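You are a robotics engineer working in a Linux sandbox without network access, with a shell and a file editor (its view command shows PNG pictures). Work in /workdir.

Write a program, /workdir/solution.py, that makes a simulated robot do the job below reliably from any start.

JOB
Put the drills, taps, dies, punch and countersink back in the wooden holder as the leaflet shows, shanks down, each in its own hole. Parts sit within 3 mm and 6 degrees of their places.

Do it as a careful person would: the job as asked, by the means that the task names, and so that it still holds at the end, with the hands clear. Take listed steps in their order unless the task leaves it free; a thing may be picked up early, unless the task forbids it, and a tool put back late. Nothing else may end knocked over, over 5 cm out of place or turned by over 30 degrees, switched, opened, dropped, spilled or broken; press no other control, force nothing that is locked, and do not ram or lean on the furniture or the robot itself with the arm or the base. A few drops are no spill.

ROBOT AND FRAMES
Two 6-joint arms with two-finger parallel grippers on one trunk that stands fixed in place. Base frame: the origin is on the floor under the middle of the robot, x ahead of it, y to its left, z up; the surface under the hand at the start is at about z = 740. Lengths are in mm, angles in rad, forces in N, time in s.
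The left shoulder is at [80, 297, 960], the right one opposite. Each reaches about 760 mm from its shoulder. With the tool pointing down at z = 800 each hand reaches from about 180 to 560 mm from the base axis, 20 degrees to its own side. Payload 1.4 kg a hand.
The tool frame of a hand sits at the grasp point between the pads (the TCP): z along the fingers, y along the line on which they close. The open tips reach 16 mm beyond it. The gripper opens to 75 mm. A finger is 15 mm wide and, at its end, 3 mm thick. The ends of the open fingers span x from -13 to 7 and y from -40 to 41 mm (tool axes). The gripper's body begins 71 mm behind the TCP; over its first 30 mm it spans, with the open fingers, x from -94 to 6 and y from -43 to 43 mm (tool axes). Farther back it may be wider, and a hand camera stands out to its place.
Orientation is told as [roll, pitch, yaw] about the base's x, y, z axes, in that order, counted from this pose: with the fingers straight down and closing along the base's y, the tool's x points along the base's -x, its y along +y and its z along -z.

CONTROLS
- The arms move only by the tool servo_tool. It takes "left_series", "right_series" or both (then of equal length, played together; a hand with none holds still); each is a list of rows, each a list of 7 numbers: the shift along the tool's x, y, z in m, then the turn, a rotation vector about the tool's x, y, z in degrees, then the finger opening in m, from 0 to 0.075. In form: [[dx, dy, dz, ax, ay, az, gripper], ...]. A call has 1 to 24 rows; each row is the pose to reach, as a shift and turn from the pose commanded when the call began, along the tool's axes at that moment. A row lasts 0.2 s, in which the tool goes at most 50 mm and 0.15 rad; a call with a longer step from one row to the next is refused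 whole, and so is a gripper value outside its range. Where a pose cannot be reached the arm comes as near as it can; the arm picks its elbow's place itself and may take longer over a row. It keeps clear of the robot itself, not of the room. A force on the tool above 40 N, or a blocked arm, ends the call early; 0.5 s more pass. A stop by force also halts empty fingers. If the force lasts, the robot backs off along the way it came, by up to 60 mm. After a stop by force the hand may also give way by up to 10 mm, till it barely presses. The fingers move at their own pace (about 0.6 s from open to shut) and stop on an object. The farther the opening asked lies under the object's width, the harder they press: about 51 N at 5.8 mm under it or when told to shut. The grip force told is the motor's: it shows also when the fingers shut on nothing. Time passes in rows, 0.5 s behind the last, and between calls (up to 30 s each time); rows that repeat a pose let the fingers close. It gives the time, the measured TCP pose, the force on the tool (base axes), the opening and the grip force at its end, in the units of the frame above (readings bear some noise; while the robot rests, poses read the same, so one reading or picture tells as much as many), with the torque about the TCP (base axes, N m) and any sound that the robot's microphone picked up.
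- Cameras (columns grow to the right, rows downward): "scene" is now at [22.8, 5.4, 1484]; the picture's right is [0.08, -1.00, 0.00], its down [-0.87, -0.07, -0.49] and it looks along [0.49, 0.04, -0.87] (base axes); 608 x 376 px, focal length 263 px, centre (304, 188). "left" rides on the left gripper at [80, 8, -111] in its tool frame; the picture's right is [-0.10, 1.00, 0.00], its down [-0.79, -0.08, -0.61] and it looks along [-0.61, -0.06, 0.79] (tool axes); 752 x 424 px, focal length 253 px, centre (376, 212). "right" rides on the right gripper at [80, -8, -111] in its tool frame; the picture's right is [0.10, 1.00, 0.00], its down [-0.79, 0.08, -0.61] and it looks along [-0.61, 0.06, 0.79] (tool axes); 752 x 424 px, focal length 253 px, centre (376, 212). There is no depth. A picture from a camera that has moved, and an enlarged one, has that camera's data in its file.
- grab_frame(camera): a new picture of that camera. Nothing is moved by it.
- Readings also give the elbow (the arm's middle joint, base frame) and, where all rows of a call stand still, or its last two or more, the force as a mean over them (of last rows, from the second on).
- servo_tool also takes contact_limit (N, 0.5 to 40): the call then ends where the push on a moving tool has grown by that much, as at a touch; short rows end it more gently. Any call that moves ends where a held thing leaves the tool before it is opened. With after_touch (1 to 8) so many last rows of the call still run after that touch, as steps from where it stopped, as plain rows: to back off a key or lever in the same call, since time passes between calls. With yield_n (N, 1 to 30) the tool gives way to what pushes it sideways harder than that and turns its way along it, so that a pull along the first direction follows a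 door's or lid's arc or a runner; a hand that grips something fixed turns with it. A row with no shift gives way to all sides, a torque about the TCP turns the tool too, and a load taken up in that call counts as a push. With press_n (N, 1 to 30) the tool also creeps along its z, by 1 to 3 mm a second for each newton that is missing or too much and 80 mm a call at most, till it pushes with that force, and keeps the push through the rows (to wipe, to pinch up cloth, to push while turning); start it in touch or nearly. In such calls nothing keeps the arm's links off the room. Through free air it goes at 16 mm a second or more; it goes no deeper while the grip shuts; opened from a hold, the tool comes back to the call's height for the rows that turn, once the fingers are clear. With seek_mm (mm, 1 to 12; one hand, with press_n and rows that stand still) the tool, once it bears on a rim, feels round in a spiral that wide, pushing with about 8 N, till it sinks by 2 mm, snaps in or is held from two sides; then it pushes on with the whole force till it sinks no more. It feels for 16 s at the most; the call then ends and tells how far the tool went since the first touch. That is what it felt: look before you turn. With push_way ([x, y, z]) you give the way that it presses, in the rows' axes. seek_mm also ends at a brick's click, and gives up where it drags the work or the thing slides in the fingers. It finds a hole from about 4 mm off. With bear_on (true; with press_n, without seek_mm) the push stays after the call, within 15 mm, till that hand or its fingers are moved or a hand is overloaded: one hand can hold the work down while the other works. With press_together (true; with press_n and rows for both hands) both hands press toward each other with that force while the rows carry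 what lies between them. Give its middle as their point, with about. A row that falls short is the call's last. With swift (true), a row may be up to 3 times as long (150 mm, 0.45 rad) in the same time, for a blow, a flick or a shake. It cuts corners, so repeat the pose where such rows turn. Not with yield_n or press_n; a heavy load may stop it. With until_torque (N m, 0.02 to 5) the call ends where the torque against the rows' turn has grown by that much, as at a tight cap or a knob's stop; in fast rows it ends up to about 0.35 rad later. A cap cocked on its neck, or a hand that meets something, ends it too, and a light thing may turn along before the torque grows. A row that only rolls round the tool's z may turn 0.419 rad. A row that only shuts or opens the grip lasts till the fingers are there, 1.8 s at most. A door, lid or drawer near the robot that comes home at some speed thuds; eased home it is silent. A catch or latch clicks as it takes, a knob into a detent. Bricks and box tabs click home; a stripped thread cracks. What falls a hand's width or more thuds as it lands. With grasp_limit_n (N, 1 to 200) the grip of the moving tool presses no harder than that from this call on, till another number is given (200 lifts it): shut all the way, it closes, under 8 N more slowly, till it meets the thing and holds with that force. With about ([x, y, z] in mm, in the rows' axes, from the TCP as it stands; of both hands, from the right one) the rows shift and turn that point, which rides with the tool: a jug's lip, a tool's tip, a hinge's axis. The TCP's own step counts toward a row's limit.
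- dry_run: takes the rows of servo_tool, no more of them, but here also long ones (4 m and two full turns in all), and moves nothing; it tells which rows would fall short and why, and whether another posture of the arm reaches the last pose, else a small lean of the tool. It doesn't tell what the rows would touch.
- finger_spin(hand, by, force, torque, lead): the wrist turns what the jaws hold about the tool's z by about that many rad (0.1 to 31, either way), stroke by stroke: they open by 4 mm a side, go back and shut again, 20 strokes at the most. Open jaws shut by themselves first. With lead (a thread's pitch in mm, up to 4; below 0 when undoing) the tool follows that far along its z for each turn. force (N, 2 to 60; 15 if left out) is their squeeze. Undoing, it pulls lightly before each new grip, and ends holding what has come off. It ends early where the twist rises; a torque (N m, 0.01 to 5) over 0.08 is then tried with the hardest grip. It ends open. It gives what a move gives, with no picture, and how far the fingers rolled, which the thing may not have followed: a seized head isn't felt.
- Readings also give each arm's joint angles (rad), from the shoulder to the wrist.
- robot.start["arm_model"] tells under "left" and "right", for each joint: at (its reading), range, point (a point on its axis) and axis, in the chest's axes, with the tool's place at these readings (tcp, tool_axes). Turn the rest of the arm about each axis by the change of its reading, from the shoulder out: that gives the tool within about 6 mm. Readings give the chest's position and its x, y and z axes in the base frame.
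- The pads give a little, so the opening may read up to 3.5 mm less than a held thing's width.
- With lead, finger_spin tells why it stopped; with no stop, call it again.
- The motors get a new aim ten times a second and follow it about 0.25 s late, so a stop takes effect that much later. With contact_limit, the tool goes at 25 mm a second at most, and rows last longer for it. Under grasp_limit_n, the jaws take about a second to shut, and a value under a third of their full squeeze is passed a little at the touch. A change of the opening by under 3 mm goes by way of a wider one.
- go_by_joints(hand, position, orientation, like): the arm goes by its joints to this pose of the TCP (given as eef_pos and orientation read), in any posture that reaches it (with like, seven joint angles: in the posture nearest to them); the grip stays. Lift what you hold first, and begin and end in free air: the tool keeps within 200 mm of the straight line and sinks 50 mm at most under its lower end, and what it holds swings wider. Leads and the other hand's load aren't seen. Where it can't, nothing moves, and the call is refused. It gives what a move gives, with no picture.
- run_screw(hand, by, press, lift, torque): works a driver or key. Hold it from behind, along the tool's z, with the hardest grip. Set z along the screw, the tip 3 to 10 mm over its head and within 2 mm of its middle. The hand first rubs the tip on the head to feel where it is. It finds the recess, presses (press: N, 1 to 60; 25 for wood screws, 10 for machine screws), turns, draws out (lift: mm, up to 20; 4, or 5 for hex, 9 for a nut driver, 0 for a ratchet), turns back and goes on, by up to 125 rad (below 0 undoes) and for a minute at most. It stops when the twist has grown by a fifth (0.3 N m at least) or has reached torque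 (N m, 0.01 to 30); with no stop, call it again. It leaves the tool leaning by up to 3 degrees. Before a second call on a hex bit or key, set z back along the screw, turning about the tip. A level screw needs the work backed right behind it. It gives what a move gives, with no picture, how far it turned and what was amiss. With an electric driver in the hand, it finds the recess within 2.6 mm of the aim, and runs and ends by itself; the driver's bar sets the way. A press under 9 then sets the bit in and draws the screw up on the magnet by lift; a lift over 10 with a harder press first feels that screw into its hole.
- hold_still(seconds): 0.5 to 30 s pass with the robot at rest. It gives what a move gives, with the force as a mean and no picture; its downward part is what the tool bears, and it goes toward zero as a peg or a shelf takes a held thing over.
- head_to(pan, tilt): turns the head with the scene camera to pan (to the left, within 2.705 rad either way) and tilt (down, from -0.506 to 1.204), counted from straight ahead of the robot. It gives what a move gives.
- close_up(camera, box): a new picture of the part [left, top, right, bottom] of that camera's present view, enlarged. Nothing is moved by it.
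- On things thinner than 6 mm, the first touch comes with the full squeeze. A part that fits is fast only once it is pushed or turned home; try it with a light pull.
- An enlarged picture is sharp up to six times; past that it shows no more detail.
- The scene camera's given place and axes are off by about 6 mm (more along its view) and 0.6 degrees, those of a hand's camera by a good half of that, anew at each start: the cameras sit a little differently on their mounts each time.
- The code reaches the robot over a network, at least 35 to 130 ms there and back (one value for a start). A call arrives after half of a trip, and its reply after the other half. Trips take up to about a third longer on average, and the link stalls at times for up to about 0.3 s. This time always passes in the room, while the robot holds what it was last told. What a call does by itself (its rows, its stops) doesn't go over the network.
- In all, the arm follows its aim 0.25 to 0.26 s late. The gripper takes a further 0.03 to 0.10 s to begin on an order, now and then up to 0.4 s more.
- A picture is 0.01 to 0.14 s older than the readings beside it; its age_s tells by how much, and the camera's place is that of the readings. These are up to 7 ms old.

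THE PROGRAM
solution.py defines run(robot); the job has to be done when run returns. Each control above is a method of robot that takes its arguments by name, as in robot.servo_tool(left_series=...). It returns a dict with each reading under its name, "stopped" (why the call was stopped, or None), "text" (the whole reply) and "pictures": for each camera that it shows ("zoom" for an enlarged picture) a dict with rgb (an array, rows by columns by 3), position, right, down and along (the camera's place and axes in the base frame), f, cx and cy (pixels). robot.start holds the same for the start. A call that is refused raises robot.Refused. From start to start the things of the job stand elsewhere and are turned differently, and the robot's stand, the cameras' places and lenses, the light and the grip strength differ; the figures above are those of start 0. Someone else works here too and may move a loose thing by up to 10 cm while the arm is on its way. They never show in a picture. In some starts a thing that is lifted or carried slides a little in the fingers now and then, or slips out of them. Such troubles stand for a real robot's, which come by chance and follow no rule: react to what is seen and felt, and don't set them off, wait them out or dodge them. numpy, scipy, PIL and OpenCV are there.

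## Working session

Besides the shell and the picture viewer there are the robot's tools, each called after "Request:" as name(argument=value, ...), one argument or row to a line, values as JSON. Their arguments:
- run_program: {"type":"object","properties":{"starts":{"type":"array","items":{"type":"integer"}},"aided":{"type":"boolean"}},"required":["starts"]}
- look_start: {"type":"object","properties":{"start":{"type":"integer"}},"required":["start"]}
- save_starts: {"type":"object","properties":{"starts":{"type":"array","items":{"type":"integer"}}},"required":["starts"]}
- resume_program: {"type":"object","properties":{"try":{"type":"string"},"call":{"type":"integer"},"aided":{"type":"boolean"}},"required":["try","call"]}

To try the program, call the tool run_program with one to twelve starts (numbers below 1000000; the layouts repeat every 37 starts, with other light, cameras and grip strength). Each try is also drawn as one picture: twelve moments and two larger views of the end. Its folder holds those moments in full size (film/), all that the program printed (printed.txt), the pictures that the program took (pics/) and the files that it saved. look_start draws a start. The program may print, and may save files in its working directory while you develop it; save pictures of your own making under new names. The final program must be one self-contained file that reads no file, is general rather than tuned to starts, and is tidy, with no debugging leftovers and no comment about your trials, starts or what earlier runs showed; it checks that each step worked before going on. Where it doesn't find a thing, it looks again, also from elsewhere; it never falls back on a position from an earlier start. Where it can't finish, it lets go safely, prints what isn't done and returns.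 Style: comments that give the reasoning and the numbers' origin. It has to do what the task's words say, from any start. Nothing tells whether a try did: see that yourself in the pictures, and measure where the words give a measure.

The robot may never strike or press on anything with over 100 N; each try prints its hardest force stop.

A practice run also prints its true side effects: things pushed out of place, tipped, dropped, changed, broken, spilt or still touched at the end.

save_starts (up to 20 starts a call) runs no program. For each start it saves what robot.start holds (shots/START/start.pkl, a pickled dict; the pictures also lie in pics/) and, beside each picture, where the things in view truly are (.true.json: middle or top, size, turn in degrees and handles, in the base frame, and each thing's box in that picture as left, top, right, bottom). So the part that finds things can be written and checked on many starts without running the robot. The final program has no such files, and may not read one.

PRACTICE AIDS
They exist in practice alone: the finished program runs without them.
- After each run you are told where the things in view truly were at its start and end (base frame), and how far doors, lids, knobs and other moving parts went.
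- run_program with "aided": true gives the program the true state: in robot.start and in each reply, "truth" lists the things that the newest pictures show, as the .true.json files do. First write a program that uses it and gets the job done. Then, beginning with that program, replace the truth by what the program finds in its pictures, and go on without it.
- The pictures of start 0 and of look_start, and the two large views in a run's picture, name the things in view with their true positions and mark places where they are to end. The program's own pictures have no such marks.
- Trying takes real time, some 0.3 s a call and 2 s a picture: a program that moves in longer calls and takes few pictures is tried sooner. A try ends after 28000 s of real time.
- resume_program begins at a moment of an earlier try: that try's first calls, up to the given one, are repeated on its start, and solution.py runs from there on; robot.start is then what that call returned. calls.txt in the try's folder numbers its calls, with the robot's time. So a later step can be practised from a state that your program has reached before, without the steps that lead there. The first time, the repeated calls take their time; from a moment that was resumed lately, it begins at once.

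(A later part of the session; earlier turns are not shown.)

```bash
cd /workdir/dev; cat src/40_arm.py
```

```text
# ---------------------------------------------------------------------------------------
# An arm: its kinematics, the error of its readings, and moves that allow for its friction
# ---------------------------------------------------------------------------------------

JOINTS = [0, 1, 3, 4, 5, 6]     # the third of the seven listed joints is a dummy
# How far each joint trails its aim when it has been moving (rad), from slow ramps up and down.
# The shoulder's share grows with its load, so it is given per 500 mm of reach.
TRAIL = np.array([0.0045, 0.018, 0.008, 0.006, 0.008, 0.009])
ROW_MM, ROW_RAD = 32.0, 0.10    # under the limits of a row, with room for the trail
# The readings are off by some degrees in the joints, and the holder's place, from which all
# else is counted, by a centimetre or two.
FIRST_SPREAD = np.diag([0.03, 0.02, 0.02, 0.04, 0.04, 0.03, 15, 15, 5]) ** 2
# What the arm keeps clear of, as dry_run tells it, in the chest's axes: a box and the shoulders.
TRUNK = [block((-300, 162), (-420, 420), (-500, -90)),
         *([(58 + 62 * np.cos(a), y + 62 * np.sin(a), z) for a in np.arange(12) * np.pi / 6 for z in (-200, 120)]
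           for y in (-298, 298))]
LINK_BALLS, LINK_RADIUS = 14, 48.0
GRIPPER_BALLS = np.array([(10, 0, 30, 30), (0, 0, -10, 45), (-45, 0, -65, 70), (-47, 0, -130, 45),
                          (-90, 0, -160, 55), (30, 0, -125, 20), (85, 0, -125, 30)], float)


class Setback(Exception):
    """A step did not work out; what is known of the things has been brought up to date."""


class Arm:
    """The true pose is taken as that of the read joint angles plus six offsets, and a shift of
    the arm's base. These nine errors are a Kalman state which every picture corrects."""

    def __init__(self, robot, side):
        self.robot, self.side = robot, side
        start = robot.start
        model = start["arm_model"][side]
        chest = frame(np.array(start["chest axes"]).T, start["chest position"])
        self.home = np.array(model["at"])[JOINTS]
        self.limits = np.array(model["range"])[JOINTS]
        self.limits[2, 0] = 0.4         # a straighter elbow adds no reach and steers badly
        self.points = carry(chest, np.array(model["point"])[JOINTS])
        self.axes = unit(np.array(model["axis"])[JOINTS] @ chest[:3, :3].T)
        self.tool = chest @ frame(Rotation.from_matrix(np.array(model["tool_axes"]).T).as_matrix(),
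                                  model["tcp"])
        self.base = self.points[0]
        self.trunk = [Solid(carry(chest, corners)) for corners in TRUNK]
        self.error, self.spread = np.zeros(9), FIRST_SPREAD.copy()
        self.angles = self.home.copy()
        self.take(start)
        self.aim = self.angles.copy()   # joint angles of the commanded pose
        self.opening = self.gap
        self.mount = self.told_mount = inverse(self.told) @ View(start["pictures"][side]).camera
        self.mount_share = 0.0
        self.bumps = 0                  # how often it has been stopped by force
        self.load = self.hold = None    # the part in the fingers, and its pose in the tool's frame

    def forward(self, angles):
        """The tool's pose, and each joint's axis and a point on it."""
        axes, origin = np.eye(3), np.zeros(3)
        ways, pivots = np.empty((6, 3)), np.empty((6, 3))
        for i, angle in enumerate(angles - self.home):
            ways[i], pivots[i] = axes @ self.axes[i], axes @ self.points[i] + origin
            axes = axes @ turn(self.axes[i] * angle)
            origin = pivots[i] - axes @ self.points[i]
        return frame(axes, origin) @ self.tool, ways, pivots

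    def backward(self, pose, guess):
        """Joint angles for a pose by damped Newton steps, and whether they reach it."""
        angles, scale = np.array(guess, float), np.array([1, 1, 1, 250, 250, 250])
        for _ in range(20):
            now, ways, pivots = self.forward(angles)
            miss = np.r_[pose[:3, 3] - now[:3, 3],
                         cv2.Rodrigues(pose[:3, :3] @ now[:3, :3].T)[0][:, 0]] * scale
            if norm(miss) < 0.02:
                return angles, True
            slopes = np.vstack([np.cross(ways, now[:3, 3] - pivots).T, ways.T]) * scale[:, None]
            step = np.linalg.solve(slopes.T @ slopes + 4 * np.eye(6), slopes.T @ miss)
            angles += step * min(1, 0.5 / np.abs(step).max())
            angles[2] = max(angles[2], 0.25)        # keeps the elbow up
        return angles, False

    def heading_to(self, point):
        """The direction from the arm's base to a point, in degrees."""
        return np.degrees(bearing(point - self.base))

    def angles_for(self, pose, guess=None):
        """The readings at which the tool truly is at pose, and the room left to the joints'
        ends (rad; negative if it cannot be reached)."""
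        if guess is None:
            swing = np.radians(self.heading_to(pose[:3, 3]) - self.heading_to(self.tool[:3, 3]))
            guess = np.array([self.home[0] + self.axes[0, 2] * swing, 0.7, 1.2, 1.0, np.pi / 2, 0.0])
        angles, reached = self.backward(shifted(pose, -self.error[6:]), guess + self.error[:6])
        angles -= self.error[:6]
        room = min((angles - self.limits[:, 0]).min(), (self.limits[:, 1] - angles).min())
        return angles, room if reached else -1.0

    def pose(self, error=None):
        """Where the tool truly is."""
        error = self.error if error is None else error
        return shifted(self.forward(self.angles + error[:6])[0], error[6:])

    def pose_at(self, angles):
        """Where the tool truly is at these readings."""
        return shifted(self.forward(angles + self.error[:6])[0], self.error[6:])

    def balls(self, angles):
        """Centres and radii of balls that hold the arm: its links first, then the gripper."""
        pose, _, pivots = self.forward(angles + self.error[:6])
        links = [np.linspace(pivots[i], pivots[i + 1], LINK_BALLS // 2) for i in (1, 2)]
        centres = np.vstack([*links, carry(pose, GRIPPER_BALLS[:, :3])]) + self.error[6:]
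        return centres, np.r_[np.full(LINK_BALLS, LINK_RADIUS), GRIPPER_BALLS[:, 3]]

    def off_trunk(self, angles, opening, enough):
        """The gripper's distance from the trunk, which the robot judges by its readings."""
        skin = carry(self.forward(angles)[0], gripper_skin(round(opening)))
        return min(solid.clearance(skin, enough) for solid in self.trunk)

    def doubt_at(self, point):
        """The covariance of where a fixed point seems to be from this hand."""
        _, ways, pivots = self.forward(self.angles)
        slopes = np.c_[np.cross(ways, point - pivots).T, np.eye(3)]
        return slopes @ self.spread @ slopes.T

    def camera(self, error=None):
        return self.pose(error) @ self.mount

    def note(self, told, guess):
        """Note a reading of the pose, which tells the joint angles finer than they are read."""
        angles = self.backward(told, guess)[0]
        # The offsets drift with posture and load, and backlash shifts them at each reversal.
        moved = np.abs(angles - self.angles)
        drift = 0.003 * min(1.0, moved.max() / 0.01) + 0.01 * np.minimum(moved, 1.0)
        self.spread[:6, :6] += np.diag(drift ** 2)
        self.told, self.angles = told, angles

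    def take(self, reply):
        side = self.side
        axes = Rotation.from_euler("xyz", reply[side + "_orientation"]).as_matrix() @ TOOL_DOWN
        self.note(frame(axes, reply[side + "_eef_pos"]), np.array(reply[side + "_joint angles"])[JOINTS])
        self.gap = reply[side + "_finger_gap"]
        self.force = np.array(reply[side + "_force"])
        self.stopped = reply["stopped"] or ("out of reach" if "out of reach" in reply["text"] else None)

    def trail(self):
        reach = norm((self.told[:3, 3] - self.base)[:2])
        return TRAIL * [1, np.clip(reach / 500, 0.5, 1.3), 1, 1, 1, 1]

    def play(self, aims, opening=None, **options):
        """Send joint aims as rows of servo_tool."""
        self.opening = self.opening if opening is None else opening
        begin = inverse(self.forward(self.aim)[0])
        moves = [begin @ self.forward(aim)[0] for aim in aims]
        rows = [[*(move[:3, 3] / 1000).tolist(), *np.degrees(turn_vector(move[:3, :3])).tolist(),
                 float(np.clip(self.opening, 0, 75)) / 1000] for move in moves]
        try:
            self.take(self.robot.servo_tool(**{self.side + "_series": rows}, **options))
        except self.robot.Refused as refusal:
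            raise Setback(f"a move of the {self.side} arm was refused: {refusal}") from refusal
        self.aim = aims[-1].copy()
        self.bumps += any(word in (self.stopped or "") for word in ("force", "block"))

    def move(self, *targets, opening=None, row_mm=ROW_MM, touching=False, **options):
        """Take the tool on straight lines through the true poses `targets`. Each joint is aimed
        ahead by its trail, in the direction in which it is going. False if it was stopped."""
        trail = self.trail()
        lead = np.clip(self.aim - self.angles, -trail, trail)
        angles, turning_point, aims = self.angles, self.angles.copy(), []
        going = np.zeros(6)
        for pose in poses_along([self.pose(), *targets], row_mm):
            angles = self.angles_for(pose, angles)[0]
            change = angles - turning_point
            moves = np.abs(change) > 0.0015         # less than that is lost in stick and slip
            going = np.where(moves, np.sign(change), going)
            turning_point = np.where(moves, angles, turning_point)
            aims.append(angles + np.where(going != 0, going * trail, lead))
        # A step is longer where a joint turns back, or where the command lay beyond what it pushed.
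        aims = [between for last, aim in zip([self.aim, *aims], aims) for between in np.linspace(
            last, aim, 1 + len(poses_along([self.forward(last)[0], self.forward(aim)[0]], 42, 0.13)))[1:]]
        for first in range(0, len(aims), 24):
            self.play(aims[first:first + 24], opening, **options)
            if self.stopped:
                self.aim = self.angles.copy()
                return False
        if not touching:
            # The commanded pose cannot be read. In free air a joint that has moved lies about
            # its trail behind it, which keeps the estimate from wandering. All joints are corrected
            # by one share, since near full stretch their differences cancel at the tool.
            likely = self.angles + np.where(going != 0, going * trail, np.clip(self.aim - self.angles, -trail, trail))
            excess = self.aim - likely
            self.aim = likely + 0.4 * excess / max(1, np.abs(excess / trail).max() / 2)
        return True

    def grip(self, opening, rows=2, **options):
        self.play([self.aim] * rows, opening, **options)

    def picture(self, at=None, zoom=1):
        """A view from this hand's camera, enlarged round the point `at`, placed as well as known."""
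        if zoom == 1:
            view = View(self.robot.grab_frame(camera=self.side)["pictures"][self.side])
        else:
            whole = View(self.robot.start["pictures"][self.side])
            size = np.round(whole.size / zoom)
            corner = np.clip(np.round(whole.project(at, self.camera()) - size / 2), 0, whole.size - size)
            box = [int(value) for value in (*corner, *(corner + size))]
            view = View(self.robot.close_up(camera=self.side, box=box)["pictures"]["zoom"])
        self.note(view.camera @ inverse(self.told_mount), self.angles)      # it may have crept
        view.camera = self.camera()
        return view

    def find_fingers(self):
        """Correct the camera's place on the hand by where it shows the open fingers' ends,
        unless they have shown well before."""
        if self.mount_share > 0.75:
            return
        view = self.picture(carry(self.pose(), (0, 0, 16)), 4)
        told = self.told_mount
        view.camera, edges = told, finger_edges(self.gap)
        shifts = lattice(steps(11, 1), steps(11, 1), steps(18, 2)) @ told[:3, :3].T
        guess = shifts[np.argmax(scan(view, edges, flat_frames(shifts, 0), 1.0))]
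        shift, _, shares = fit_edges([(view, edges)], lambda shift: [shifted(told, -shift)], np.zeros(3),
                                     np.eye(3) / 5 ** 2, 2, [shifted(told, -guess)])
        trace("fingers", self.side, shift, shares)
        if shares[0] > max(0.5, self.mount_share):
            self.mount, self.mount_share = shifted(self.told_mount, -shift), shares[0]


def poses_along(corners, row_mm, row_rad=ROW_RAD):
    """Poses on the straight lines from the first of the corners through the others."""
    poses = []
    for start, end in zip(corners, corners[1:]):
        step = offset(start, end)
        count = int(np.ceil(max(norm(step[:3]) / row_mm, norm(step[3:]) / row_rad, 1)))
        poses += [nudged(start, step * i / count) for i in range(1, count + 1)]
    return poses
```

```bash
cd /workdir/dev; cat src/50_bench.py src/55_strays.py
```

```text
# ---------------------------------------------------------------------------------------
# The bench: where everything is, kept up to date from pictures
# ---------------------------------------------------------------------------------------

def peaks(poses, scores, count, apart):
    """The best poses, at least `apart` mm from each other, with their scores."""
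    scores, found = scores.copy(), []
    for _ in range(count):
        best = np.argmax(scores)
        found.append((scores[best], poses[best]))
        scores[np.linalg.norm(poses[:, :2, 3] - poses[best, :2, 3], axis=1) < apart] = -np.inf
    return found


def poses_round(pose, half, step, yaws=(0.0,), pivot=(0, 0, 0)):
    """Poses shifted on the level by up to `half` and turned by `yaws` (degrees) about pivot."""
    grid = lattice(steps(half, step), steps(half, step), [0], np.radians(yaws))
    return pose @ flat_frames(grid[:, :3] + pivot, grid[:, 3]) @ frame(None, -np.asarray(pivot))


def aim_camera(view, edges, width, turns, rolls=(0.0,), advances=(0.0,)):
    """Turn the view's camera, and shift it toward the edges (base frame), to where they suit."""
    toward = unit(edges.points.mean(axis=0) - view.eye)
    side = unit(np.cross(toward, view.camera[:3, 1]))
    grid = lattice(turns, turns, rolls, advances)
    moves = np.tile(np.eye(4), (len(grid), 1, 1))
    moves[:, :3, :3] = Rotation.from_rotvec(grid[:, :3] @ [side, np.cross(toward, side), toward]).as_matrix()
    moves[:, :3, 3] = view.eye - moves[:, :3, :3] @ view.eye + grid[:, 3:] * toward
    view.camera = inverse(moves[np.argmax(scan(view, edges, moves, width))]) @ view.camera


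def fit_arm(arm, view, models, poses, spread, first, guess):
    """fit_edges() for an arm's error and a step of the last of the things at these poses."""
    def place(values):
        camera = arm.camera(values[:9])
        return [inverse(pose) @ camera for pose in (*poses[:-1], nudged(poses[-1], values[9:]))]

    return fit_edges([(view, edges) for edges in models], place, np.r_[arm.error, np.zeros(6)],
                     np.linalg.inv(spread), first, guess)


class Bench:
    """The base frame is pinned to the holder, which is screwed down: once it is found, each
    picture of it corrects an arm, and the other things are placed from there."""

    def __init__(self, robot):
        self.robot = robot
        self.arms = [Arm(robot, "left"), Arm(robot, "right")]
        self.parts = make_parts()
        self.holder, self.rack = Holder(self.parts), Rack(self.parts)
        self.leaflet, self.surroundings = Leaflet(), Surroundings()

    def things(self):
        """All whose pose is known."""
        self.surroundings.pose = self.holder.pose
        for arm in self.arms:
            if arm.load:
                arm.load.pose = arm.pose() @ arm.hold
        everything = (self.surroundings, self.leaflet, self.holder, self.rack, *self.parts)
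        return [thing for thing in everything if thing.pose is not None]

    def seat_of(self, part):
        """The mouth of the part's hole."""
        return carry(self.holder.pose, part.seat)

    def home_of(self, part):
        """Where the part's foot belongs."""
        return self.seat_of(part) - part.depth * UP

    def surface(self, points):
        """The height of what is under the points: the bench, the holder, the rack or a die."""
        heights = np.zeros(points.shape[:-1])
        for thing in (self.holder, self.rack)[:1 if self.rack.pose is None else 2]:
            x, y, _ = np.moveaxis(carry(inverse(thing.pose), points), -1, 0)
            for solid in thing.solids:
                (back, right, _), (ahead, left, top) = solid.low, solid.high
                heights[(x > back) & (x < ahead) & (y > right) & (y < left)] = top
        for die in (part for part in self.parts if part.kind == "die"):
            discs = [self.home_of(die)] + ([] if die.pose is None else [carry(die.pose, die.length * UP)])
            for x, y, z in discs:
                heights[np.hypot(points[..., 0] - x, points[..., 1] - y) < die.radius] = z - BENCH_Z
        return BENCH_Z + heights

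    # --- what stands in the way ---

    def in_sight(self, eye, points, but=()):
        """Which points are hidden from the eye by no thing or gripper but those named, nor by
        the trunk."""
        bodies = [(thing.pose, thing.solids, 0.5) for thing in self.things()[1:] if thing not in but]
        bodies.append((np.eye(4), self.arms[0].trunk, 0.0))
        for arm in self.arms:
            if arm not in but:
                own = norm(arm.camera()[:3, 3] - eye) < 30      # a camera's housing is behind it
                bodies.append((arm.pose(), gripper_solids(round(arm.gap))[:11 if own else None], 1.5))
        free = np.ones(len(points), bool)
        for pose, solids, margin in bodies:
            back = inverse(pose)
            for solid in solids:
                free &= ~solid.hides(carry(back, eye), carry(back, points), margin)
        return free

    def visible(self, view, thing, pose=None, marks=False):
        """The thing's edges that the view should show, in the thing's frame."""
        pose = thing.pose if pose is None else pose
        edges = (thing.marks if marks else thing.edges)(carry(inverse(pose), view.eye))
        edges = edges.only(view.shows(view.project(carry(pose, edges.points))))
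        return edges.only(self.in_sight(view.eye, carry(pose, edges.points), [thing]))

    def shown(self, view, thing, pose):
        """The share of the thing's edges that the view should show."""
        whole = thing.edges(carry(inverse(pose), view.eye))
        return self.visible(view, thing, pose).weight.sum() / whole.weight.sum()

    # --- looking ---

    def look(self, arm, at=None, zoom=1):
        """Take a picture with the arm's camera and correct the arm by what it shows."""
        view = arm.picture(at, zoom)
        view.anchors = self.orient(arm, view)
        if not view.anchors and self.orient(arm, view, lost=True):
            view.anchors = self.orient(arm, view)
        return view

    def orient(self, arm, view, lost=False):
        """Fit the arm's error to the holder and the rack; gives those that were recognised.
        If the arm is lost, the search is wide and goes by the holder alone."""
        view.camera, spread = arm.camera(), arm.spread
        rim = self.holder.outline().placed(self.holder.pose)
        whole = view.shows(view.project(rim.points)).mean() > 0.4
        if lost:
            self.cover_grippers(view)
            spread = spread + FIRST_SPREAD
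        if lost and whole:
            aim_camera(view, rim, 9, steps(0.16, 0.02), steps(0.09, 0.03))
        known = [self.holder] if lost or self.rack.pose is None else [self.holder, self.rack]
        # What is within 70 mm of the lens shifts by more pixels than the search below spans.
        seen = [(thing, self.visible(view, thing)) for thing in known]
        seen = [(thing, edges.only(cdist(carry(thing.pose, edges.points), [view.eye])[:, 0] > 70))
                for thing, edges in seen]
        seen = [(thing, edges) for thing, edges in seen if len(edges) >= 30]
        if not seen:
            view.camera = arm.camera()
            return []
        anchors, models = zip(*seen)
        both = Edges([edges.placed(thing.pose).rows for thing, edges in seen]).thinned(160)
        if lost:
            # From near by, the search stays under half of the way from one column to the next.
            turns = steps(0.03, 0.01) if whole else steps(20, 2) / norm(both.points.mean(axis=0) - view.eye)
            aim_camera(view, both, 3.5, turns, steps(0.03, 0.015), steps(30, 10))
        else:
            aim_camera(view, both, 2.5, steps(0.036, 0.006))
        values, spread, shares = fit_arm(
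            arm, view, models, [thing.pose for thing in anchors],
            block_diag(spread, self.rack.spread if self.rack in anchors else doubt(0.01)), 6 if lost else 4,
            [inverse(thing.pose) @ view.camera for thing in anchors])
        trace("orient", arm.side, lost, [len(m) for m in models], shares, offset(arm.pose(), arm.pose(values[:9])), values[9:11])
        # A true fit meets 0.7 of the edges or more; a wide search finds false ones that meet 0.55.
        # The rack may have been moved, so it cannot vouch for a fit that fails on much of the holder.
        refuted = anchors[0] is self.holder and len(models[0]) > 100 and shares[0] < 0.3
        anchors = [thing for thing, share in zip(anchors, shares) if share > (0.64 if lost else 0.45) and not refuted]
        if anchors:
            arm.error, arm.spread = values[:9], spread[:9, :9]
        if self.rack in anchors:
            self.rack.put(nudged(self.rack.pose, values[9:]))
            self.rack.spread = spread[9:, 9:] + doubt(0.3, yaw=0.002)
        view.camera = arm.camera()
        return anchors

    def cover_grippers(self, view):
        for arm in self.arms:
            own = norm(arm.camera()[:3, 3] - view.eye) < 30
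            for corners in gripper_blocks(arm.gap)[:11 if own else None]:
                view.cover(carry(arm.pose(), corners.reshape(-1, 3)))

    def measure(self, views, thing, pose, spread, first=4, above=-1.0, slack=0.0):
        """Fit a thing, thought to be at pose, to views whose cameras are known (to `slack` mm),
        leaving out what is lower on it than `above`. Gives its new pose and covariance, the share of
        its visible edges that were met in each view of it, and the share that is visible at best."""
        sightings = [(view, self.visible(view, thing, pose)) for view in views]
        sightings = [(view, edges.only(edges.points[:, 2] > above)) for view, edges in sightings]
        sightings = [(view, edges) for view, edges in sightings if len(edges) >= 8]
        if not sightings:
            return pose, spread, [0.0], 0.0
        spread = block_diag(spread, *[np.eye(3) * slack ** 2] * (len(sightings) if slack else 0))

        def place(values):
            shifts = values[6:].reshape(-1, 3) if slack else np.zeros((len(sightings), 3))
            return [inverse(nudged(pose, values[:6])) @ shifted(view.camera, shift)
                    for (view, _), shift in zip(sightings, shifts)]

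        step, spread, shares = fit_edges(sightings, place, np.zeros(len(spread)), np.linalg.inv(spread), first)
        shown = max(self.shown(view, thing, pose) for view, _ in sightings)
        return nudged(pose, step[:6]), spread[:6, :6], shares, shown

    # --- finding ---

    def holder_candidates(self, view):
        """Likely poses of the holder with their scores: within the arms' reach, its front
        toward the robot."""
        grid = lattice(np.arange(250, 751, 8), np.arange(-150, 501, 8), [BENCH_Z], np.radians(steps(72, 4)))
        poses = flat_frames(grid[:, :3], grid[:, 3])
        middle = ((HOLDER_FRONT + HOLDER_BACK) / 2, (HOLDER_LEFT + HOLDER_RIGHT) / 2, 0)
        found = []
        for _, pose in peaks(poses, scan(view, self.holder.outline(), poses, 9), 5, 25):
            near = poses_round(pose, 24, 3, steps(8, 1), middle)
            edges = self.holder.edges(carry(inverse(pose), view.eye)).thinned(200)
            found += peaks(near, scan(view, edges, near, 3.5), 1, 0)
        return found

    def find_leaflet(self, view):
        """It stands behind the holder, about square to it. All views so far count; until they
        show it, it is taken to stand as near as it can."""
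        grid = lattice(np.arange(55, 160, 4), np.arange(-220, 20, 4), [0], np.radians(steps(10, 1)))
        poses = self.holder.pose @ flat_frames(grid[:, :3], grid[:, 3])
        self.leaflet.votes = self.leaflet.votes + scan(view, self.leaflet.edges(None), poses, 5)
        score, pose = peaks(poses, self.leaflet.votes, 1, 0)[0]
        trace("leaflet", score, carry(inverse(self.holder.pose), pose[:3, 3]))
        self.leaflet.pose = pose if score > 0.4 else self.holder.pose @ frame(None, (HOLDER_BACK, -100, 0))

    def find_rack(self, view):
        """Search the bench to the left of the holder, or round the rack's last place."""
        rack, last = self.rack, self.rack.pose
        if last is None:
            poses = poses_round(self.holder.pose @ frame(None, (-50, 190, 0)), 170, 5, steps(90, 3))
        else:
            poses = poses_round(last, 130, 5, steps(45, 3))
        found = []
        for _, rough in peaks(poses, scan(view, rack.marks(None), poses, 4), 4, 12):
            near = poses_round(rough, 6, 1.5, steps(3, 1))
            rough = near[np.argmax(scan(view, rack.marks(None), near, 2))]
            # Its outline looks alike from both ends; the parts in it tell them apart.
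            for flip in (0, np.pi)[:2 if last is None else 1]:
                rack.put(rough @ flat_frame(0, 0, 0, flip))
                pose, spread, (share,), shown = self.measure([view], rack, rack.pose, doubt(4, yaw=0.03))
                rack.put(pose)
                standing = [self.measure([view], part, part.pose, doubt(0.7), first=2)[2:]
                            for part in rack.parts if part.place == "rack"]
                found.append((share + sum(met[0] * seen for met, seen in standing) / 9, share, shown, pose, spread))
        trace("rack", *[np.array(f[:3]) for f in found])
        _, share, shown, pose, spread = max(found, key=lambda entry: entry[0] * min(entry[2], 0.4))
        good = share > 0.55 and shown > 0.3
        rack.put(pose if good else last)
        if good:
            rack.spread = spread + doubt(1, yaw=0.005)
        return good

    def free_spots(self, step, margin, but=None):
        """A grid over our part of the bench, without what lies within `margin` of a thing."""
        spots = lattice(np.arange(BENCH_FRONT + 5, BENCH_BACK, step), np.arange(BENCH_RIGHT, BENCH_LEFT, step), [0])
        spots = carry(self.holder.pose, spots)
        for thing in self.things()[1:]:
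            if thing is not but and getattr(thing, "place", "loose") == "loose":
                local = carry(inverse(thing.pose), spots + 2 * UP)
                for solid in thing.solids:
                    free = (local @ solid.normals.T + solid.levels).max(axis=1) > margin
                    local, spots = local[free], spots[free]
        return spots

    def examine(self, arm, view, part, rough, level):
        """Fit a part, which is off from its rough pose by some `level` mm, to a view.
        Gives the share of its edges that were met (zero if it is not this part), its pose, and
        the arm's error and covariance that go with that."""
        sight = unit(rough[:3, 3] - view.eye)
        side = unit(np.cross(sight, view.camera[:3, 1]))
        shifts = lattice(steps(20, 1), steps(20, 1), steps(20, 4)) @ [side, np.cross(sight, side), sight]
        spread = doubt(level, 1)[:3, :3] + arm.doubt_at(rough[:3, 3])
        costs = np.sum(shifts @ np.linalg.inv(spread) * shifts, axis=1)
        poses, costs = flat_frames(shifts[costs < 12], 0) @ rough, costs[costs < 12]
        marks = self.visible(view, part, rough, marks=True)
        guess = poses[np.argmax(scan(view, marks, poses, 1.5) - 0.012 * costs)]
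        shifts = lattice(steps(1.5, 0.5), steps(1.5, 0.5)) @ [side, np.cross(sight, side)]
        poses = flat_frames(shifts, 0) @ guess
        guess = poses[np.argmax(scan(view, marks, poses, 0.6) - 0.02 * np.linalg.norm(shifts, axis=1))]
        edges = self.visible(view, part, guess)
        shown = self.shown(view, part, guess)
        if shown < 0.3:
            return 0.0, rough, arm.error, arm.spread
        freedom = doubt(level, 1, 0.02, 0.04) if tilt(rough) > 0.5 else doubt(level)
        values, spread, shares = fit_arm(arm, view, [edges], [rough], block_diag(arm.spread, freedom), 2,
                                         [inverse(guess) @ view.camera])
        pose = nudged(rough, values[9:])
        seeming = view.camera @ inverse(arm.camera(values[:9])) @ pose
        trace("examine", part.name, carry(inverse(self.holder.pose), pose[:3, 3]), seeming[:3, 3] - pose[:3, 3], np.array([shares[0], shown]))
        self.seen = seeming  # trace
        return shares[0] * min(1, 2 * shown) * part.looks_right(view, seeming), pose, values[:9], spread[:9, :9]

    def find_standing(self, arm, view):
        """Look for missing dies and the countersink, and check each likely spot enlarged."""
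        spots = self.free_spots(3, 4)
        spots = spots[view.shows(view.project(spots)) & (np.linalg.norm(spots - view.eye, axis=1) < 600)]
        poses = flat_frames(spots, bearing(spots - view.eye))       # the eye lies toward their -x
        missing = [part for part in self.parts if not part.racked and part.place is None and len(spots)]
        likely = []
        for part in missing:
            likely += peaks(poses, scan(view, part.marks(np.array([-600.0, 0, 1000])), poses, 2.5), 5, 15)
        checked = []
        for score, rough in sorted(likely, key=lambda entry: -entry[0]):
            if missing and score > 0.3 and all(norm(rough[:3, 3] - spot) > 14 for spot in checked):
                trace("likely", score, carry(inverse(self.holder.pose), rough[:3, 3]))
                close = arm.picture(rough[:3, 3] + 15 * UP, 6)
                rough = frame(None, rough[:3, 3])
                share, pose, part = max(((*self.examine(arm, close, part, rough, 5)[:2], part) for part in missing),
                                        key=lambda entry: entry[0])
                checked.append((pose if share > 0.6 else rough)[:3, 3])
                if share > 0.6:
                    part.place, part.pose = "loose", pose
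                    missing.remove(part)

    def take_stock(self, arm, view):
        """Look in a plain view for all that is missing."""
        self.cover_grippers(view)
        self.find_leaflet(view)
        if self.rack.pose is None:
            pegs = [part for part in self.parts if part.racked and part.place is None]
            for part in pegs:
                part.place = "rack"
            if not self.find_rack(view):
                for part in pegs:
                    part.place = None
        self.find_standing(arm, view)


# ---------------------------------------------------------------------------------------
# Finding a part that has fallen or been pushed
# ---------------------------------------------------------------------------------------

STRAY_RANGE = 180.0     # a peg that topples off the rack can roll about this far
STRAY_SCORE = 0.75      # shadows and edges reach about 0.65 in refine(), the part itself 0.8 to 1.7


def free_holes(bench, part):
    """The floor, depth and radius of each empty hole into which the part can fall."""
    holes = [(bench.home_of(other), other.depth, other.shank + BORE_PLAY / 2) for other in bench.parts
             if other.place != "seat" and (other is part or "die" not in (other.kind, part.kind))]
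    if part.kind != "die" and bench.rack.pose is not None:
        holes += [(carry(bench.rack.pose, other.slot), RACK_TOP - RACK_FLOOR, other.shank + RACK_PLAY / 2)
                  for other in bench.rack.parts if other.place != "rack"]
    return [hole for hole in holes if hole[2] > part.shank]


def in_holes(bench, part):
    """Feet and axes of the part in those holes, leaning as far as they let it."""
    leans = np.vstack([np.zeros(3), ring(6) / 2, ring(12)])
    return np.transpose([(floor - (radius - part.shank) * lean, unit(2 * (radius - part.shank) * lean + depth * UP))
                         for floor, depth, radius in free_holes(bench, part) for lean in leans], (1, 0, 2))


def standing(bench, part, spots):
    """Feet and axes of the part standing on whatever is at these spots."""
    rims = spots[:, None] + 0.9 * part.shank * ring(6)
    return np.c_[spots[:, :2], bench.surface(rims).max(axis=1)], UP


def lying(bench, part, spots, yaws):
    """Feet and axes of the part lying with its middle over each spot and toward each yaw. It comes
    to rest on that pair of points, one on either half, which holds its middle highest."""
    ways = np.tile(np.c_[np.cos(yaws), np.sin(yaws), 0 * yaws], (len(spots), 1))
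    spots = np.repeat(spots, len(yaws), axis=0)
    along = np.array([-0.48, -0.3, -0.1, 0.1, 0.26, 0.48]) * part.length
    lowest = bench.surface(spots[:, None] + along[:, None] * ways[:, None]) + part.radius_at(along + part.length / 2)
    first, second = lattice(range(3), range(3, 6)).T.astype(int)
    slopes = (lowest[:, second] - lowest[:, first]) / (along[second] - along[first])
    middles = lowest[:, first] - slopes * along[first]
    best = np.arange(len(spots)), middles.argmax(axis=1)
    axes = unit(ways + slopes[best][:, None] * UP)
    return np.c_[spots[:, :2], middles[best]] - part.length / 2 * axes, axes


def cover_known(bench, view):
    """Cover what could pass for a peg: the grippers, the leaflet, the pegs whose place is known,
    and the bench's edges and the sides of the holder and the rack, which show as dark bands."""
    bench.cover_grippers(view)
    for x, y in product(np.arange(BENCH_FRONT, BENCH_BACK, 50), np.arange(BENCH_LEFT, BENCH_RIGHT, -50)):
        if y == BENCH_LEFT:
            view.cover(carry(bench.holder.pose, block((x, x + 50), (y - 4, y + 6), (0,)).reshape(-1, 3)))
        if x == BENCH_FRONT:
            view.cover(carry(bench.holder.pose, block((x - 6, x + 4), (y - 50, y), (-30, 0)).reshape(-1, 3)))
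    for thing in bench.things()[1:]:
        if thing in (bench.holder, bench.rack):
            eye = carry(inverse(thing.pose), view.eye)
            for solid, floor in zip(thing.solids[::-1], (0, LOWER_TIER)):
                for normal, level in zip(solid.normals, solid.levels):
                    if abs(normal[2]) < 0.1 and normal @ eye + level > 0:
                        side = solid.corners[np.abs(solid.corners @ normal + level) < 0.1]
                        view.cover(carry(thing.pose, np.maximum(side, (-np.inf, -np.inf, floor * (normal[0] < -0.9)))))
        else:
            view.cover(carry(thing.pose, np.vstack([solid.corners for solid in thing.solids])))


def evidence(bench, views, part, rests, width, sunk):
    """How much the views speak for each of these rests. What is hidden counts neither way."""
    feet, axes = rests
    middles, total = feet + (part.length + sunk) / 2 * axes, 0.0
    for view in views:
        poses = facing(feet, axes, view.eye)
        eye = carry(inverse(poses[len(poses) // 2]), view.eye)
        marks = part.marks(eye) if part.kind == "die" else part.flanks(sunk)
        scores = scan(view, marks, poses, width, toll=0.45) - 0.4 * part.off_colour(view, poses)
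        total += scores * bench.in_sight(view.eye, middles, bench.parts + bench.arms)
    return total


def likely_rests(bench, views, part, centre):
    """The poses round `centre` at which the views suggest the part, with their scores."""
    def best(rests, count, width, sunk=0.0):
        poses = facing(*rests, views[0].eye) @ frame(None, part.length / 2 * UP)
        found = peaks(poses, evidence(bench, views, part, rests, width, sunk), count, 12)
        return [(score, middle @ frame(None, -part.length / 2 * UP)) for score, middle in found]

    def spots(middle, half, step):
        grid = lattice(steps(half, step), steps(half, step), [0])
        return middle + grid[np.linalg.norm(grid, axis=1) <= 1.1 * half]

    seen = spots(centre, STRAY_RANGE, 4)
    seen = seen[bench.surroundings.on_bench(seen, 3)]
    found = best(in_holes(bench, part), 2, 1.8, part.depth)
    for _, pose in best(standing(bench, part, seen), 3, 2.5):
        found += best(standing(bench, part, spots(pose[:3, 3], 4, 1)), 1, 1.8)
    if part.kind != "die":
        for _, pose in best(lying(bench, part, seen, np.radians(np.arange(0, 360, 7.5))), 6, 2.8):
            near = spots(carry(pose, part.length / 2 * UP), 8, 1)
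            found += best(lying(bench, part, near, bearing(pose[:3, 2]) + np.radians(steps(8, 2))), 1, 1.8)
    return found


def refine(bench, views, part, pose):
    """Fit the part to enlarged views from a pose that is a few mm and degrees off. Gives how
    well it suits them, from about 0 to 1, and the pose."""
    sunk = max(bench.surface(pose[None, :3, 3])[0] - pose[2, 3], 0) if not lies(pose) else 0
    sunk *= sunk > 10
    leans = lattice(steps(0.12, 0.03), steps(0.12, 0.03), [1])
    shifts = lattice(steps(3, 1), steps(3, 1), steps(2, 2) if sunk or part.kind == "die" else steps(8, 1))
    for width in (1.5, 1.0):
        middles = part.middle(pose) + shifts @ pose[:3, :3].T
        rests = middles - part.length / 2 * pose[:3, 2], pose[:3, 2]
        middle = middles[np.argmax(evidence(bench, views, part, rests, width, sunk) - 0.003 * np.abs(shifts).sum(1))]
        axes = unit(leans @ pose[:3, :3].T)
        rests = middle - part.length / 2 * axes, axes
        scores = evidence(bench, views, part, rests, width, sunk) - 0.1 * np.abs(leans[:, :2]).sum(1)
        pose = facing(*rests, views[0].eye)[np.argmax(scores)]
    pose, _, shares, shown = bench.measure(views, part, pose, doubt(1.5, 1.5, 0.04, 0.04), 1.5, slack=0.5)
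    rough = 0.0
    if part.kind in ("drill", "tap") and lies(pose):
        rough = sum(part.roughness(view, pose, lambda points: view.shows(view.project(points))
                                   & bench.in_sight(view.eye, points)) for view in views)
    trace("refine", carry(inverse(bench.holder.pose), part.middle(pose)).round(), round(tilt(pose)), round(np.degrees(bearing(pose[:3, 2]))), np.array([scores.max(), min(shares), shown, rough]))
    # A leaning pose can cover a lying peg in one view, and is the rarer of the two.
    leaning = 15 < tilt(pose) < 78 or tilt(pose) > 102
    return scores.max() + 0.5 * min(shares) + 0.15 * np.clip(rough, -2, 1) - 0.15 * leaning, pose


def find_stray(bench, lookers, part, centre):
    """Search round `centre` with the cameras of these arms. Gives the part's pose, or None."""
    def look(*enlarged):
        views = [bench.look(arm, *enlarged) for arm in lookers]
        for view in views:
            cover_known(bench, view)
        return views

    likely = sorted(likely_rests(bench, look(), part, centre), key=lambda entry: -entry[0])
    spots, close, found = [], [], [(STRAY_SCORE, None)]
    for score, pose in likely[:9]:
        if score < likely[0][0] - 0.45:
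            break
        middle = part.middle(pose)
        near = [views for spot, views in zip(spots, close) if norm(spot - middle) < 25]
        if not near:
            spots.append(middle)
            close.append(look(middle, 3.5))
        ends = [pose]
        if part.kind in ("drill", "tap") and lies(pose):
            ends.append(pose @ frame(turn([np.pi, 0, 0]), part.length * UP))
        found += [refine(bench, (near or close)[-1], part, pose) for pose in ends]
    return max(found, key=lambda entry: entry[0])[1]
```

```bash
cd /workdir/dev; cat src/60_moves.py
```

```text
# ---------------------------------------------------------------------------------------
# Planning: how to hold a part, from where to look, and by which way to go
# ---------------------------------------------------------------------------------------

PINCH = np.array([1.5, 0.0, 12.5])      # a part's axis runs through here, between the tips
FINGER_END = np.array([(6.0, 0.0, 16.0), (-6.0, 0.0, 16.0)])    # the two corners of a tip
PICK_ROOM, RELEASE_ROOM = 15.0, 8.0     # how much wider than the part the fingers open
ARMS_APART = 25.0
FULL_SCORE = 17.0


def grip_heights(part):
    """How high over the part's foot the fingers may end, each with its cost: over the holder when
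    it is home, and on the part's thickest stretch. A low die is only started into its pocket. The
    countersink is held by its head, by less of it where it stands right against the holder."""
    if part.kind == "die":
        return [(min(0.36 * part.length, 6.0), 0)]
    if part.kind == "countersink":
        return [(31, 0), (35.5, 6)]
    highest = {"drill": part.length - 24, "tap": part.length - 18, "punch": 48}[part.kind]
    return [(height, 0) for height in np.unique([min(highest, part.depth + 14), highest])[::-1]]


def grip_height(hold):
    """How high over the foot of a part, held at `hold`, the fingers end."""
    return carry(inverse(hold), FINGER_END)[:, 2].min()


def nominal_hold(lean, height, pinch=PINCH, beyond=None):
    """The pose in the tool's frame of a part that stands upright when the hand has that lean.
    Its axis runs through `pinch`, unless the tips are to reach `beyond` it."""
    axes, way = hand_axes(0, lean), np.sign(lean)
    ends = FINGER_END @ axes.T
    ahead = (axes @ pinch)[0] if beyond is None else way * ((way * ends[:, 0]).max() - beyond)
    return inverse(frame(axes, (-ahead, 0, height - ends[:, 2].min())))


def holds_for(part, start, goal):
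    """The holds to be tried for taking the part from one pose to another, each with its cost."""
    if not lies(start):
        # At 30 degrees the hand's camera sees the foot well and the body clears the pegs.
        leans, pinches = (30, 40, 20, 50, 55, 10, 57, 60, 0, 63, 66), [(PINCH, 0)]
        if part.kind == "die":
            # Only a corner of each tip meets a die, and shoots it forward if that is behind its
            # middle, so they reach 3 mm farther where there is room. Past 40 degrees the camera
            # would see the pocket edge on, so such a hold only serves to bring the die nearer.
            pinches = [(PINCH - (0, 0, 3), 0), (PINCH, 6)]
            leans = [lean for lean in leans if lean <= 40 or goal is None or goal[2, 3] < BENCH_Z + 5]
        return [(abs(lean - 30) / 10 + cost + extra, nominal_hold(lean, height, pinch))
                for (pinch, extra), (height, cost), lean in product(pinches, grip_heights(part), leans)]
    # Between lying and upright the hand turns by 90 degrees, and it can lean by 33 one way and by
    # 60 the other before its body or its camera meets the bench. To lay a peg down again, any
    # lean will do. A low grip is near a long drill's centre of mass.
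    leans = (90, -90, 110, -110, 70, -70, 130, -130, 145, -145) if goal is None or lies(goal) else (57, 49)
    heights = sorted(height for height, cost in grip_heights(part) if not cost) + [20, 2]
    heights += [part.length - 10] * (part.kind in ("drill", "tap"))
    return [(abs(abs(lean) - abs(leans[0])) / 15 + rank, nominal_hold(lean, height, beyond=min(part.radius_at(height + 9), 7)))
            for lean in leans for rank, height in enumerate(heights)]


def centred(hold):
    """The hold once the closing jaws have drawn the part into their middle plane."""
    grip = grip_height(hold) + 4
    along = unit(hold[:3, 2] * [1, 0, 1])
    return frame(turn(np.cross(hold[:3, 2], along)) @ hold[:3, :3], carry(hold, grip * UP) * [1, 0, 1] - grip * along)


def holding(hold, pose):
    """The tool's pose that puts a part, held at `hold`, along the z of `pose`, with the jaws
    closing along its y."""
    along = hold[:3, 2]
    forward = unit(np.cross((0, 1, 0), along))
    axes = pose[:3, :3] @ [forward, np.cross(along, forward), along]
    return frame(axes, pose[:3, 3] - axes @ hold[:3, 3])


class Obstacles:
    """The things as they stand now, but for some. Slim parts count as points against the
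    gripper's solids, and the large things as solids against its skin."""

    def __init__(self, bench, but=(), home=()):
        """The parts `home` count as put back, and so does one that has gone missing, as it may
        have fallen into its hole."""
        self.large = [(inverse(thing.pose), thing.solids) for thing in bench.things() if not isinstance(thing, Part)]
        skins = [part.skin + bench.home_of(part) if part in home or part.pose is None else carry(part.pose, part.skin)
                 for part in bench.parts if part not in but and (part.place or part.last is not None)]
        self.points = np.vstack([np.zeros((0, 3)), *skins])

    def clearance(self, arm, pose, angles, opening, enough, laden=False):
        """The least distance of the arm from them (with its load if laden), up to `enough`."""
        bodies = [(pose, gripper_solids(round(opening)), gripper_skin(round(opening)))]
        if laden and arm.load:
            bodies.append((pose @ arm.hold, arm.load.solids, arm.load.skin))
        links = arm.balls(angles)[0][2:LINK_BALLS]
        least = min(arm.off_trunk(angles, opening, enough), cdist(links, self.points).min(initial=np.inf) - LINK_RADIUS)
        for back, solids in self.large:
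            for solid in solids:
                least = min(least, solid.clearance(carry(back, links), LINK_RADIUS + enough) - LINK_RADIUS)
        for body, own_solids, skin in bodies:
            for solids, points in [(own_solids, carry(inverse(body), self.points)),
                                   *((solids, carry(back @ body, skin)) for back, solids in self.large)]:
                least = min(least, *(solid.clearance(points, enough) for solid in solids))
        return least

    def off_fingers(self, pose, gap, enough):
        """The least distance of the slim parts from the fingers alone, up to `enough`."""
        points = carry(inverse(pose), self.points)
        return min(solid.clearance(points, enough) for solid in gripper_solids(round(gap))[:10])


class Planner:
    def __init__(self, bench):
        self.bench = bench
        # After a setback the costs of the grips are shuffled by so much, so that others get a turn.
        self.whim, self.chance = 0.0, np.random.default_rng(0)

    def other(self, arm):
        return next(other for other in self.bench.arms if other is not arm)

    def apart(self, arm, angles, others=None):
        """The distance of the arm at these angles from the other one, in any of its postures."""
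        other = self.other(arm)
        centres, radii = arm.balls(angles)
        balls = [other.balls(posture) for posture in others or [other.angles]]
        return min((cdist(centres, far) - radii[:, None] - far_radii).min() for far, far_radii in balls)

    # --- grips ---

    def stance(self, arm, part, hold, rest, opening, obstacles):
        """How the arm can best put the part on the axis of the pose `rest` or take it from there,
        going straight down and up. Gives a score, which is negative if it cannot, and that pose
        spun for holding()."""
        foot = rest[:3, 3]
        # A hold that is only planned will come out a little otherwise, so it has to leave more room.
        least_room, least_clear = (0.0, 1.0) if arm.load is part and hold is arm.hold else (0.03, 2.5)
        if lies(rest):
            level = facing(foot[None], rest[:3, 2], foot - np.sign(hold[0, 2]) * UP)[0]
            spins, dislike = steps(30, 15), 0.2
        else:
            level = facing(foot[None], rest[:3, 2], arm.base)[0]
            spins, dislike = steps(70, 10), 0.05
        best = (-1.0, level)
        for spin in sorted(spins, key=abs):
            spun = level @ flat_frame(0, 0, 0, np.radians(spin))
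            lowest = holding(hold, spun)
            # At a die or a lying peg the lower tip is meant to come down on the surface.
            spared = 6 + opening / 2 * abs(lowest[2, 1]) if part.kind == "die" or lies(rest) else 0
            ceiling = score = FULL_SCORE - dislike * abs(spin)
            angles = None
            for lift in (spared, 25, 70):
                if score <= best[0]:
                    break
                pose = shifted(lowest, lift * UP)
                angles, room = arm.angles_for(pose, angles)
                clear = obstacles.clearance(arm, pose, angles, opening, 9) if room > least_room else 0
                # No other part may stand between the fingers when they shut.
                clear = min(clear, obstacles.off_fingers(pose, 2 * part.shank, 9))
                # Room of 9 mm and 0.2 rad is all that the errors of a move can use up.
                score = min(score, ceiling - 9 + clear - 20 * max(0.2 - room, 0) if clear > least_clear else -1)
                if any(solid.hides((pose @ arm.mount)[:3, 3], foot[None], 8)[0] for solid in arm.trunk):
                    score = min(score, 0.5)
            if score > best[0]:
                best = (score, spun)
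        return best

    def grip(self, part, start, goal, home=(), least=-30.0):
        """The best arm, pose of its tool and opening to take the part from the pose `start` to `goal`
        (or just up), with the parts `home` put back. None if there is none that scores over `least`."""
        obstacles, width = Obstacles(self.bench, [part], home), 2 * part.radius
        best = (least, None)
        arms = sorted(self.bench.arms, key=lambda arm: norm(start[:3, 3] - arm.base))
        for room, arm in product((PICK_ROOM, RELEASE_ROOM), arms):
            # An arm that reaches far across leaves the other one no room to watch.
            crossing = max(0, -start[1, 3] * np.sign(arm.base[1]) - 40) / 30
            for cost, hold in holds_for(part, start, goal):
                cost += crossing + 1.5 * (PICK_ROOM - room) + self.whim * self.chance.random()
                needed = max(best[0] + cost, 0)
                if needed >= FULL_SCORE:
                    continue
                score, spun = self.stance(arm, part, hold, start, width + room, obstacles)
                if score > needed and goal is not None:
                    score = min(score, self.stance(arm, part, hold, goal, width + RELEASE_ROOM, obstacles)[0])
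                if score > needed:
                    best = (score - cost, (arm, holding(hold, spun), width + room))
        return best[1]

    def layouts(self, part, like):
        """Poses in which the part can be put on the bench, well clear of its edge and all else,
        lying if it lies in the pose `like`: the nearest to that first."""
        bench, room = self.bench, part.length / 2 if lies(like) else part.radius
        spots = bench.free_spots(25, max(room + 12, 45), but=part)
        in_front = carry(inverse(bench.holder.pose), spots)[:, 0] < 30
        spots = spots[in_front & bench.surroundings.on_bench(spots, room + 28)]
        for spot in sorted(spots, key=lambda spot: norm(spot - like[:3, 3]))[::2]:
            rests = lying(bench, part, spot[None], np.arange(8) * np.pi / 4) if lies(like) else (spot[None], UP)
            yield from facing(*rests, spot + (-1, 0, 1000))

    def staging(self, part, home=()):
        """A grip that takes the part to a pose on the bench from which it can be put back with
        ease once the parts `home` are, and that pose. None if there is none."""
        goal = frame(None, self.bench.home_of(part))
        if self.grip(part, part.pose, None):
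            for rest in self.layouts(part, part.pose):
                grip = self.grip(part, rest, goal, home, least=8) and self.grip(part, part.pose, rest)
                if grip:
                    return grip, rest
        return None

    # --- looking ---

    def viewpoint(self, arm, points, distance, slant, across=None):
        """A pose from which the arm's camera sees the points, as nearly as can be from that
        distance and that many degrees off the vertical, and not along the heading `across`."""
        target, obstacles = points.mean(axis=0), Obstacles(self.bench)
        options = lattice(distance * np.array([1, 1.2, 1.45]), (15, 30, 45, 55, 65), steps(45, 15))
        costs = options[:, 0] / 80 + np.abs(options[:, 1] - slant) / 15 + np.abs(options[:, 2]) / 25
        for far, slant, swing in options[np.argsort(costs)]:
            heading = arm.heading_to(target) + swing
            eye = target - far * hand_axes(heading, slant)[:, 2]
            axes = hand_axes(heading, slant - 20)       # the fingers begin 28 degrees off the tool's z
            pose = frame(axes, eye - axes @ arm.mount[:3, 3])
            angles, room = arm.angles_for(pose)
            # That high, the fingers also clear the tallest drill if it has not been found yet.
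            if (room > 0.1 and pose[2, 3] > BENCH_Z + 140 and self.apart(arm, angles) > ARMS_APART + 15
                    and self.sees(arm, pose, points, across)
                    and obstacles.clearance(arm, pose, angles, 60, 25) >= 25):
                return pose
        return None

    def sees(self, arm, pose, points, across=None):
        """Whether the arm's camera, with the tool at pose, has the points in clear view. To add
        to a view along the heading `across`, it has to look from the side, and not too steeply."""
        eye = (pose @ arm.mount)[:3, 3]
        sight = points.mean(axis=0) - eye
        x, y, z = unit(sight) @ pose[:3, :3]
        aside = across is None or abs(np.sin(bearing(sight) - np.radians(across))) > 0.6 and sight[2] > -0.8 * norm(sight)
        return (aside and norm(sight) < 470 and 0.15 < -x / z < 0.48 and abs(y / z) < 0.5
                and self.bench.in_sight(eye, points, [arm, self.other(arm).load]).all())

    # --- ways ---

    @staticmethod
    def raised(arm, pose, level):
        """Straight above the pose, as near to that height as the arm reaches without stretching."""
        elbow = min(0.65, arm.angles_for(pose)[0][2] - 0.2)
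        for lift in np.arange(max(level - pose[2, 3], 0), 0, -12):
            angles, room = arm.angles_for(shifted(pose, lift * UP))
            if room > 0.02 and angles[2] > elbow:
                return shifted(pose, lift * UP)
        return pose

    def route(self, arm, goal, opening, shy):
        """Corners of a way to goal: straight up, across, and straight down; also the postures
        along it. It keeps off the other arm if shy. None if there is no way."""
        start, obstacles = arm.pose(), Obstacles(self.bench, [arm.load])
        least = min(ARMS_APART / 2, self.apart(arm, arm.angles) - 8) if shy else -np.inf

        for margin, rise, pull in lattice((16, 8, 3), np.arange(0, 200, 24), (0, 60, -60, 130)):
            level = min(start[2, 3], goal[2, 3]) + rise
            first, last = self.raised(arm, start, level), self.raised(arm, goal, level)
            # The shortest turn may pass a stop of the wrist, so the way is laid out by the joints.
            ends = arm.angles_for(first, arm.angles)[0], arm.angles_for(last)[0]
            corners = [first, *(arm.pose_at(angles) for angles in np.linspace(*ends, 5)[1:-1]), last]
            for corner, height in zip(corners[1:-1], np.linspace(first[2, 3], last[2, 3], 5)[1:]):
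                corner[:3, 3] += pull * unit((arm.base - corner[:3, 3]) * [1, 1, 0])
                corner[2, 3] = max(height, level)
            # Straight above a grip or a viewpoint there is no less room than at it.
            legs = [(pose, False) for pose in poses_along([start, first], 40)]
            legs += [(pose, True) for pose in (first, *poses_along(corners, 16))]
            legs += [(pose, False) for pose in poses_along([last, goal], 40)]
            postures = [arm.angles]
            for pose, across in legs:
                angles, room = arm.angles_for(pose, postures[-1])
                if (room < 0 or self.apart(arm, angles) < least
                        or across and obstacles.clearance(arm, pose, angles, opening, margin, True) < margin):
                    break
                postures.append(angles)
            else:
                return corners, postures
        return None

    def try_travel(self, arm, goal, opening=None, onward=(), shy=False):
        """Take the tool to goal; False if there is no way. Unless this arm is shy, an idle other
        arm makes way, also for the poses `onward`."""
        opening = arm.opening if opening is None else opening
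        widest, shy = max(opening, arm.gap), shy or self.other(arm).load is not None
        route = self.route(arm, goal, widest, shy)
        if route and not shy:
            postures = route[1] + [arm.angles_for(pose, route[1][-1])[0] for pose in onward]
            if min(self.apart(arm, angles) for angles in postures) < ARMS_APART:
                self.make_way(self.other(arm), postures)
                route = self.route(arm, goal, widest, shy=True)
        if route:
            self.follow(arm, route[0], goal, opening)
        return bool(route)

    def travel(self, arm, goal, opening=None, onward=()):
        if not self.try_travel(arm, goal, opening, onward):
            raise Setback("there is no free way")

    def follow(self, arm, corners, goal, opening):
        """Each leg is a move of its own, so that no corner is cut."""
        if corners[0][2, 3] - arm.pose()[2, 3] > 3:
            self.move(arm, corners[0])
        self.move(arm, *corners[1:], opening=opening)
        if corners[-1][2, 3] - goal[2, 3] > 3:
            self.move(arm, goal)

    def make_way(self, arm, postures=None):
        """Draw the arm back to its own side, clear of the other arm, or of those postures of it."""
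        obstacles = Obstacles(self.bench)
        for height, reach, swing in lattice((220, 170), (270, 220), (-15, 5, 25, 50)):
            heading = swing * np.sign(arm.base[1])
            spot = arm.base + turn([0, 0, np.radians(heading)]) @ (reach, 0, 0)
            goal = frame(hand_axes(heading, 5), (*spot[:2], BENCH_Z + height))
            angles, room = arm.angles_for(goal)
            if (room > 0 and self.apart(arm, angles, postures) > ARMS_APART + 10
                    and obstacles.clearance(arm, goal, angles, arm.gap, 16) >= 16):
                route = self.route(arm, goal, arm.gap, shy=True)
                if route:
                    return self.follow(arm, route[0], goal, arm.opening)

    @staticmethod
    def move(arm, *targets, **options):
        if not arm.move(*targets, **options):
            raise Setback(f"the {arm.side} arm was stopped: {arm.stopped}")
```

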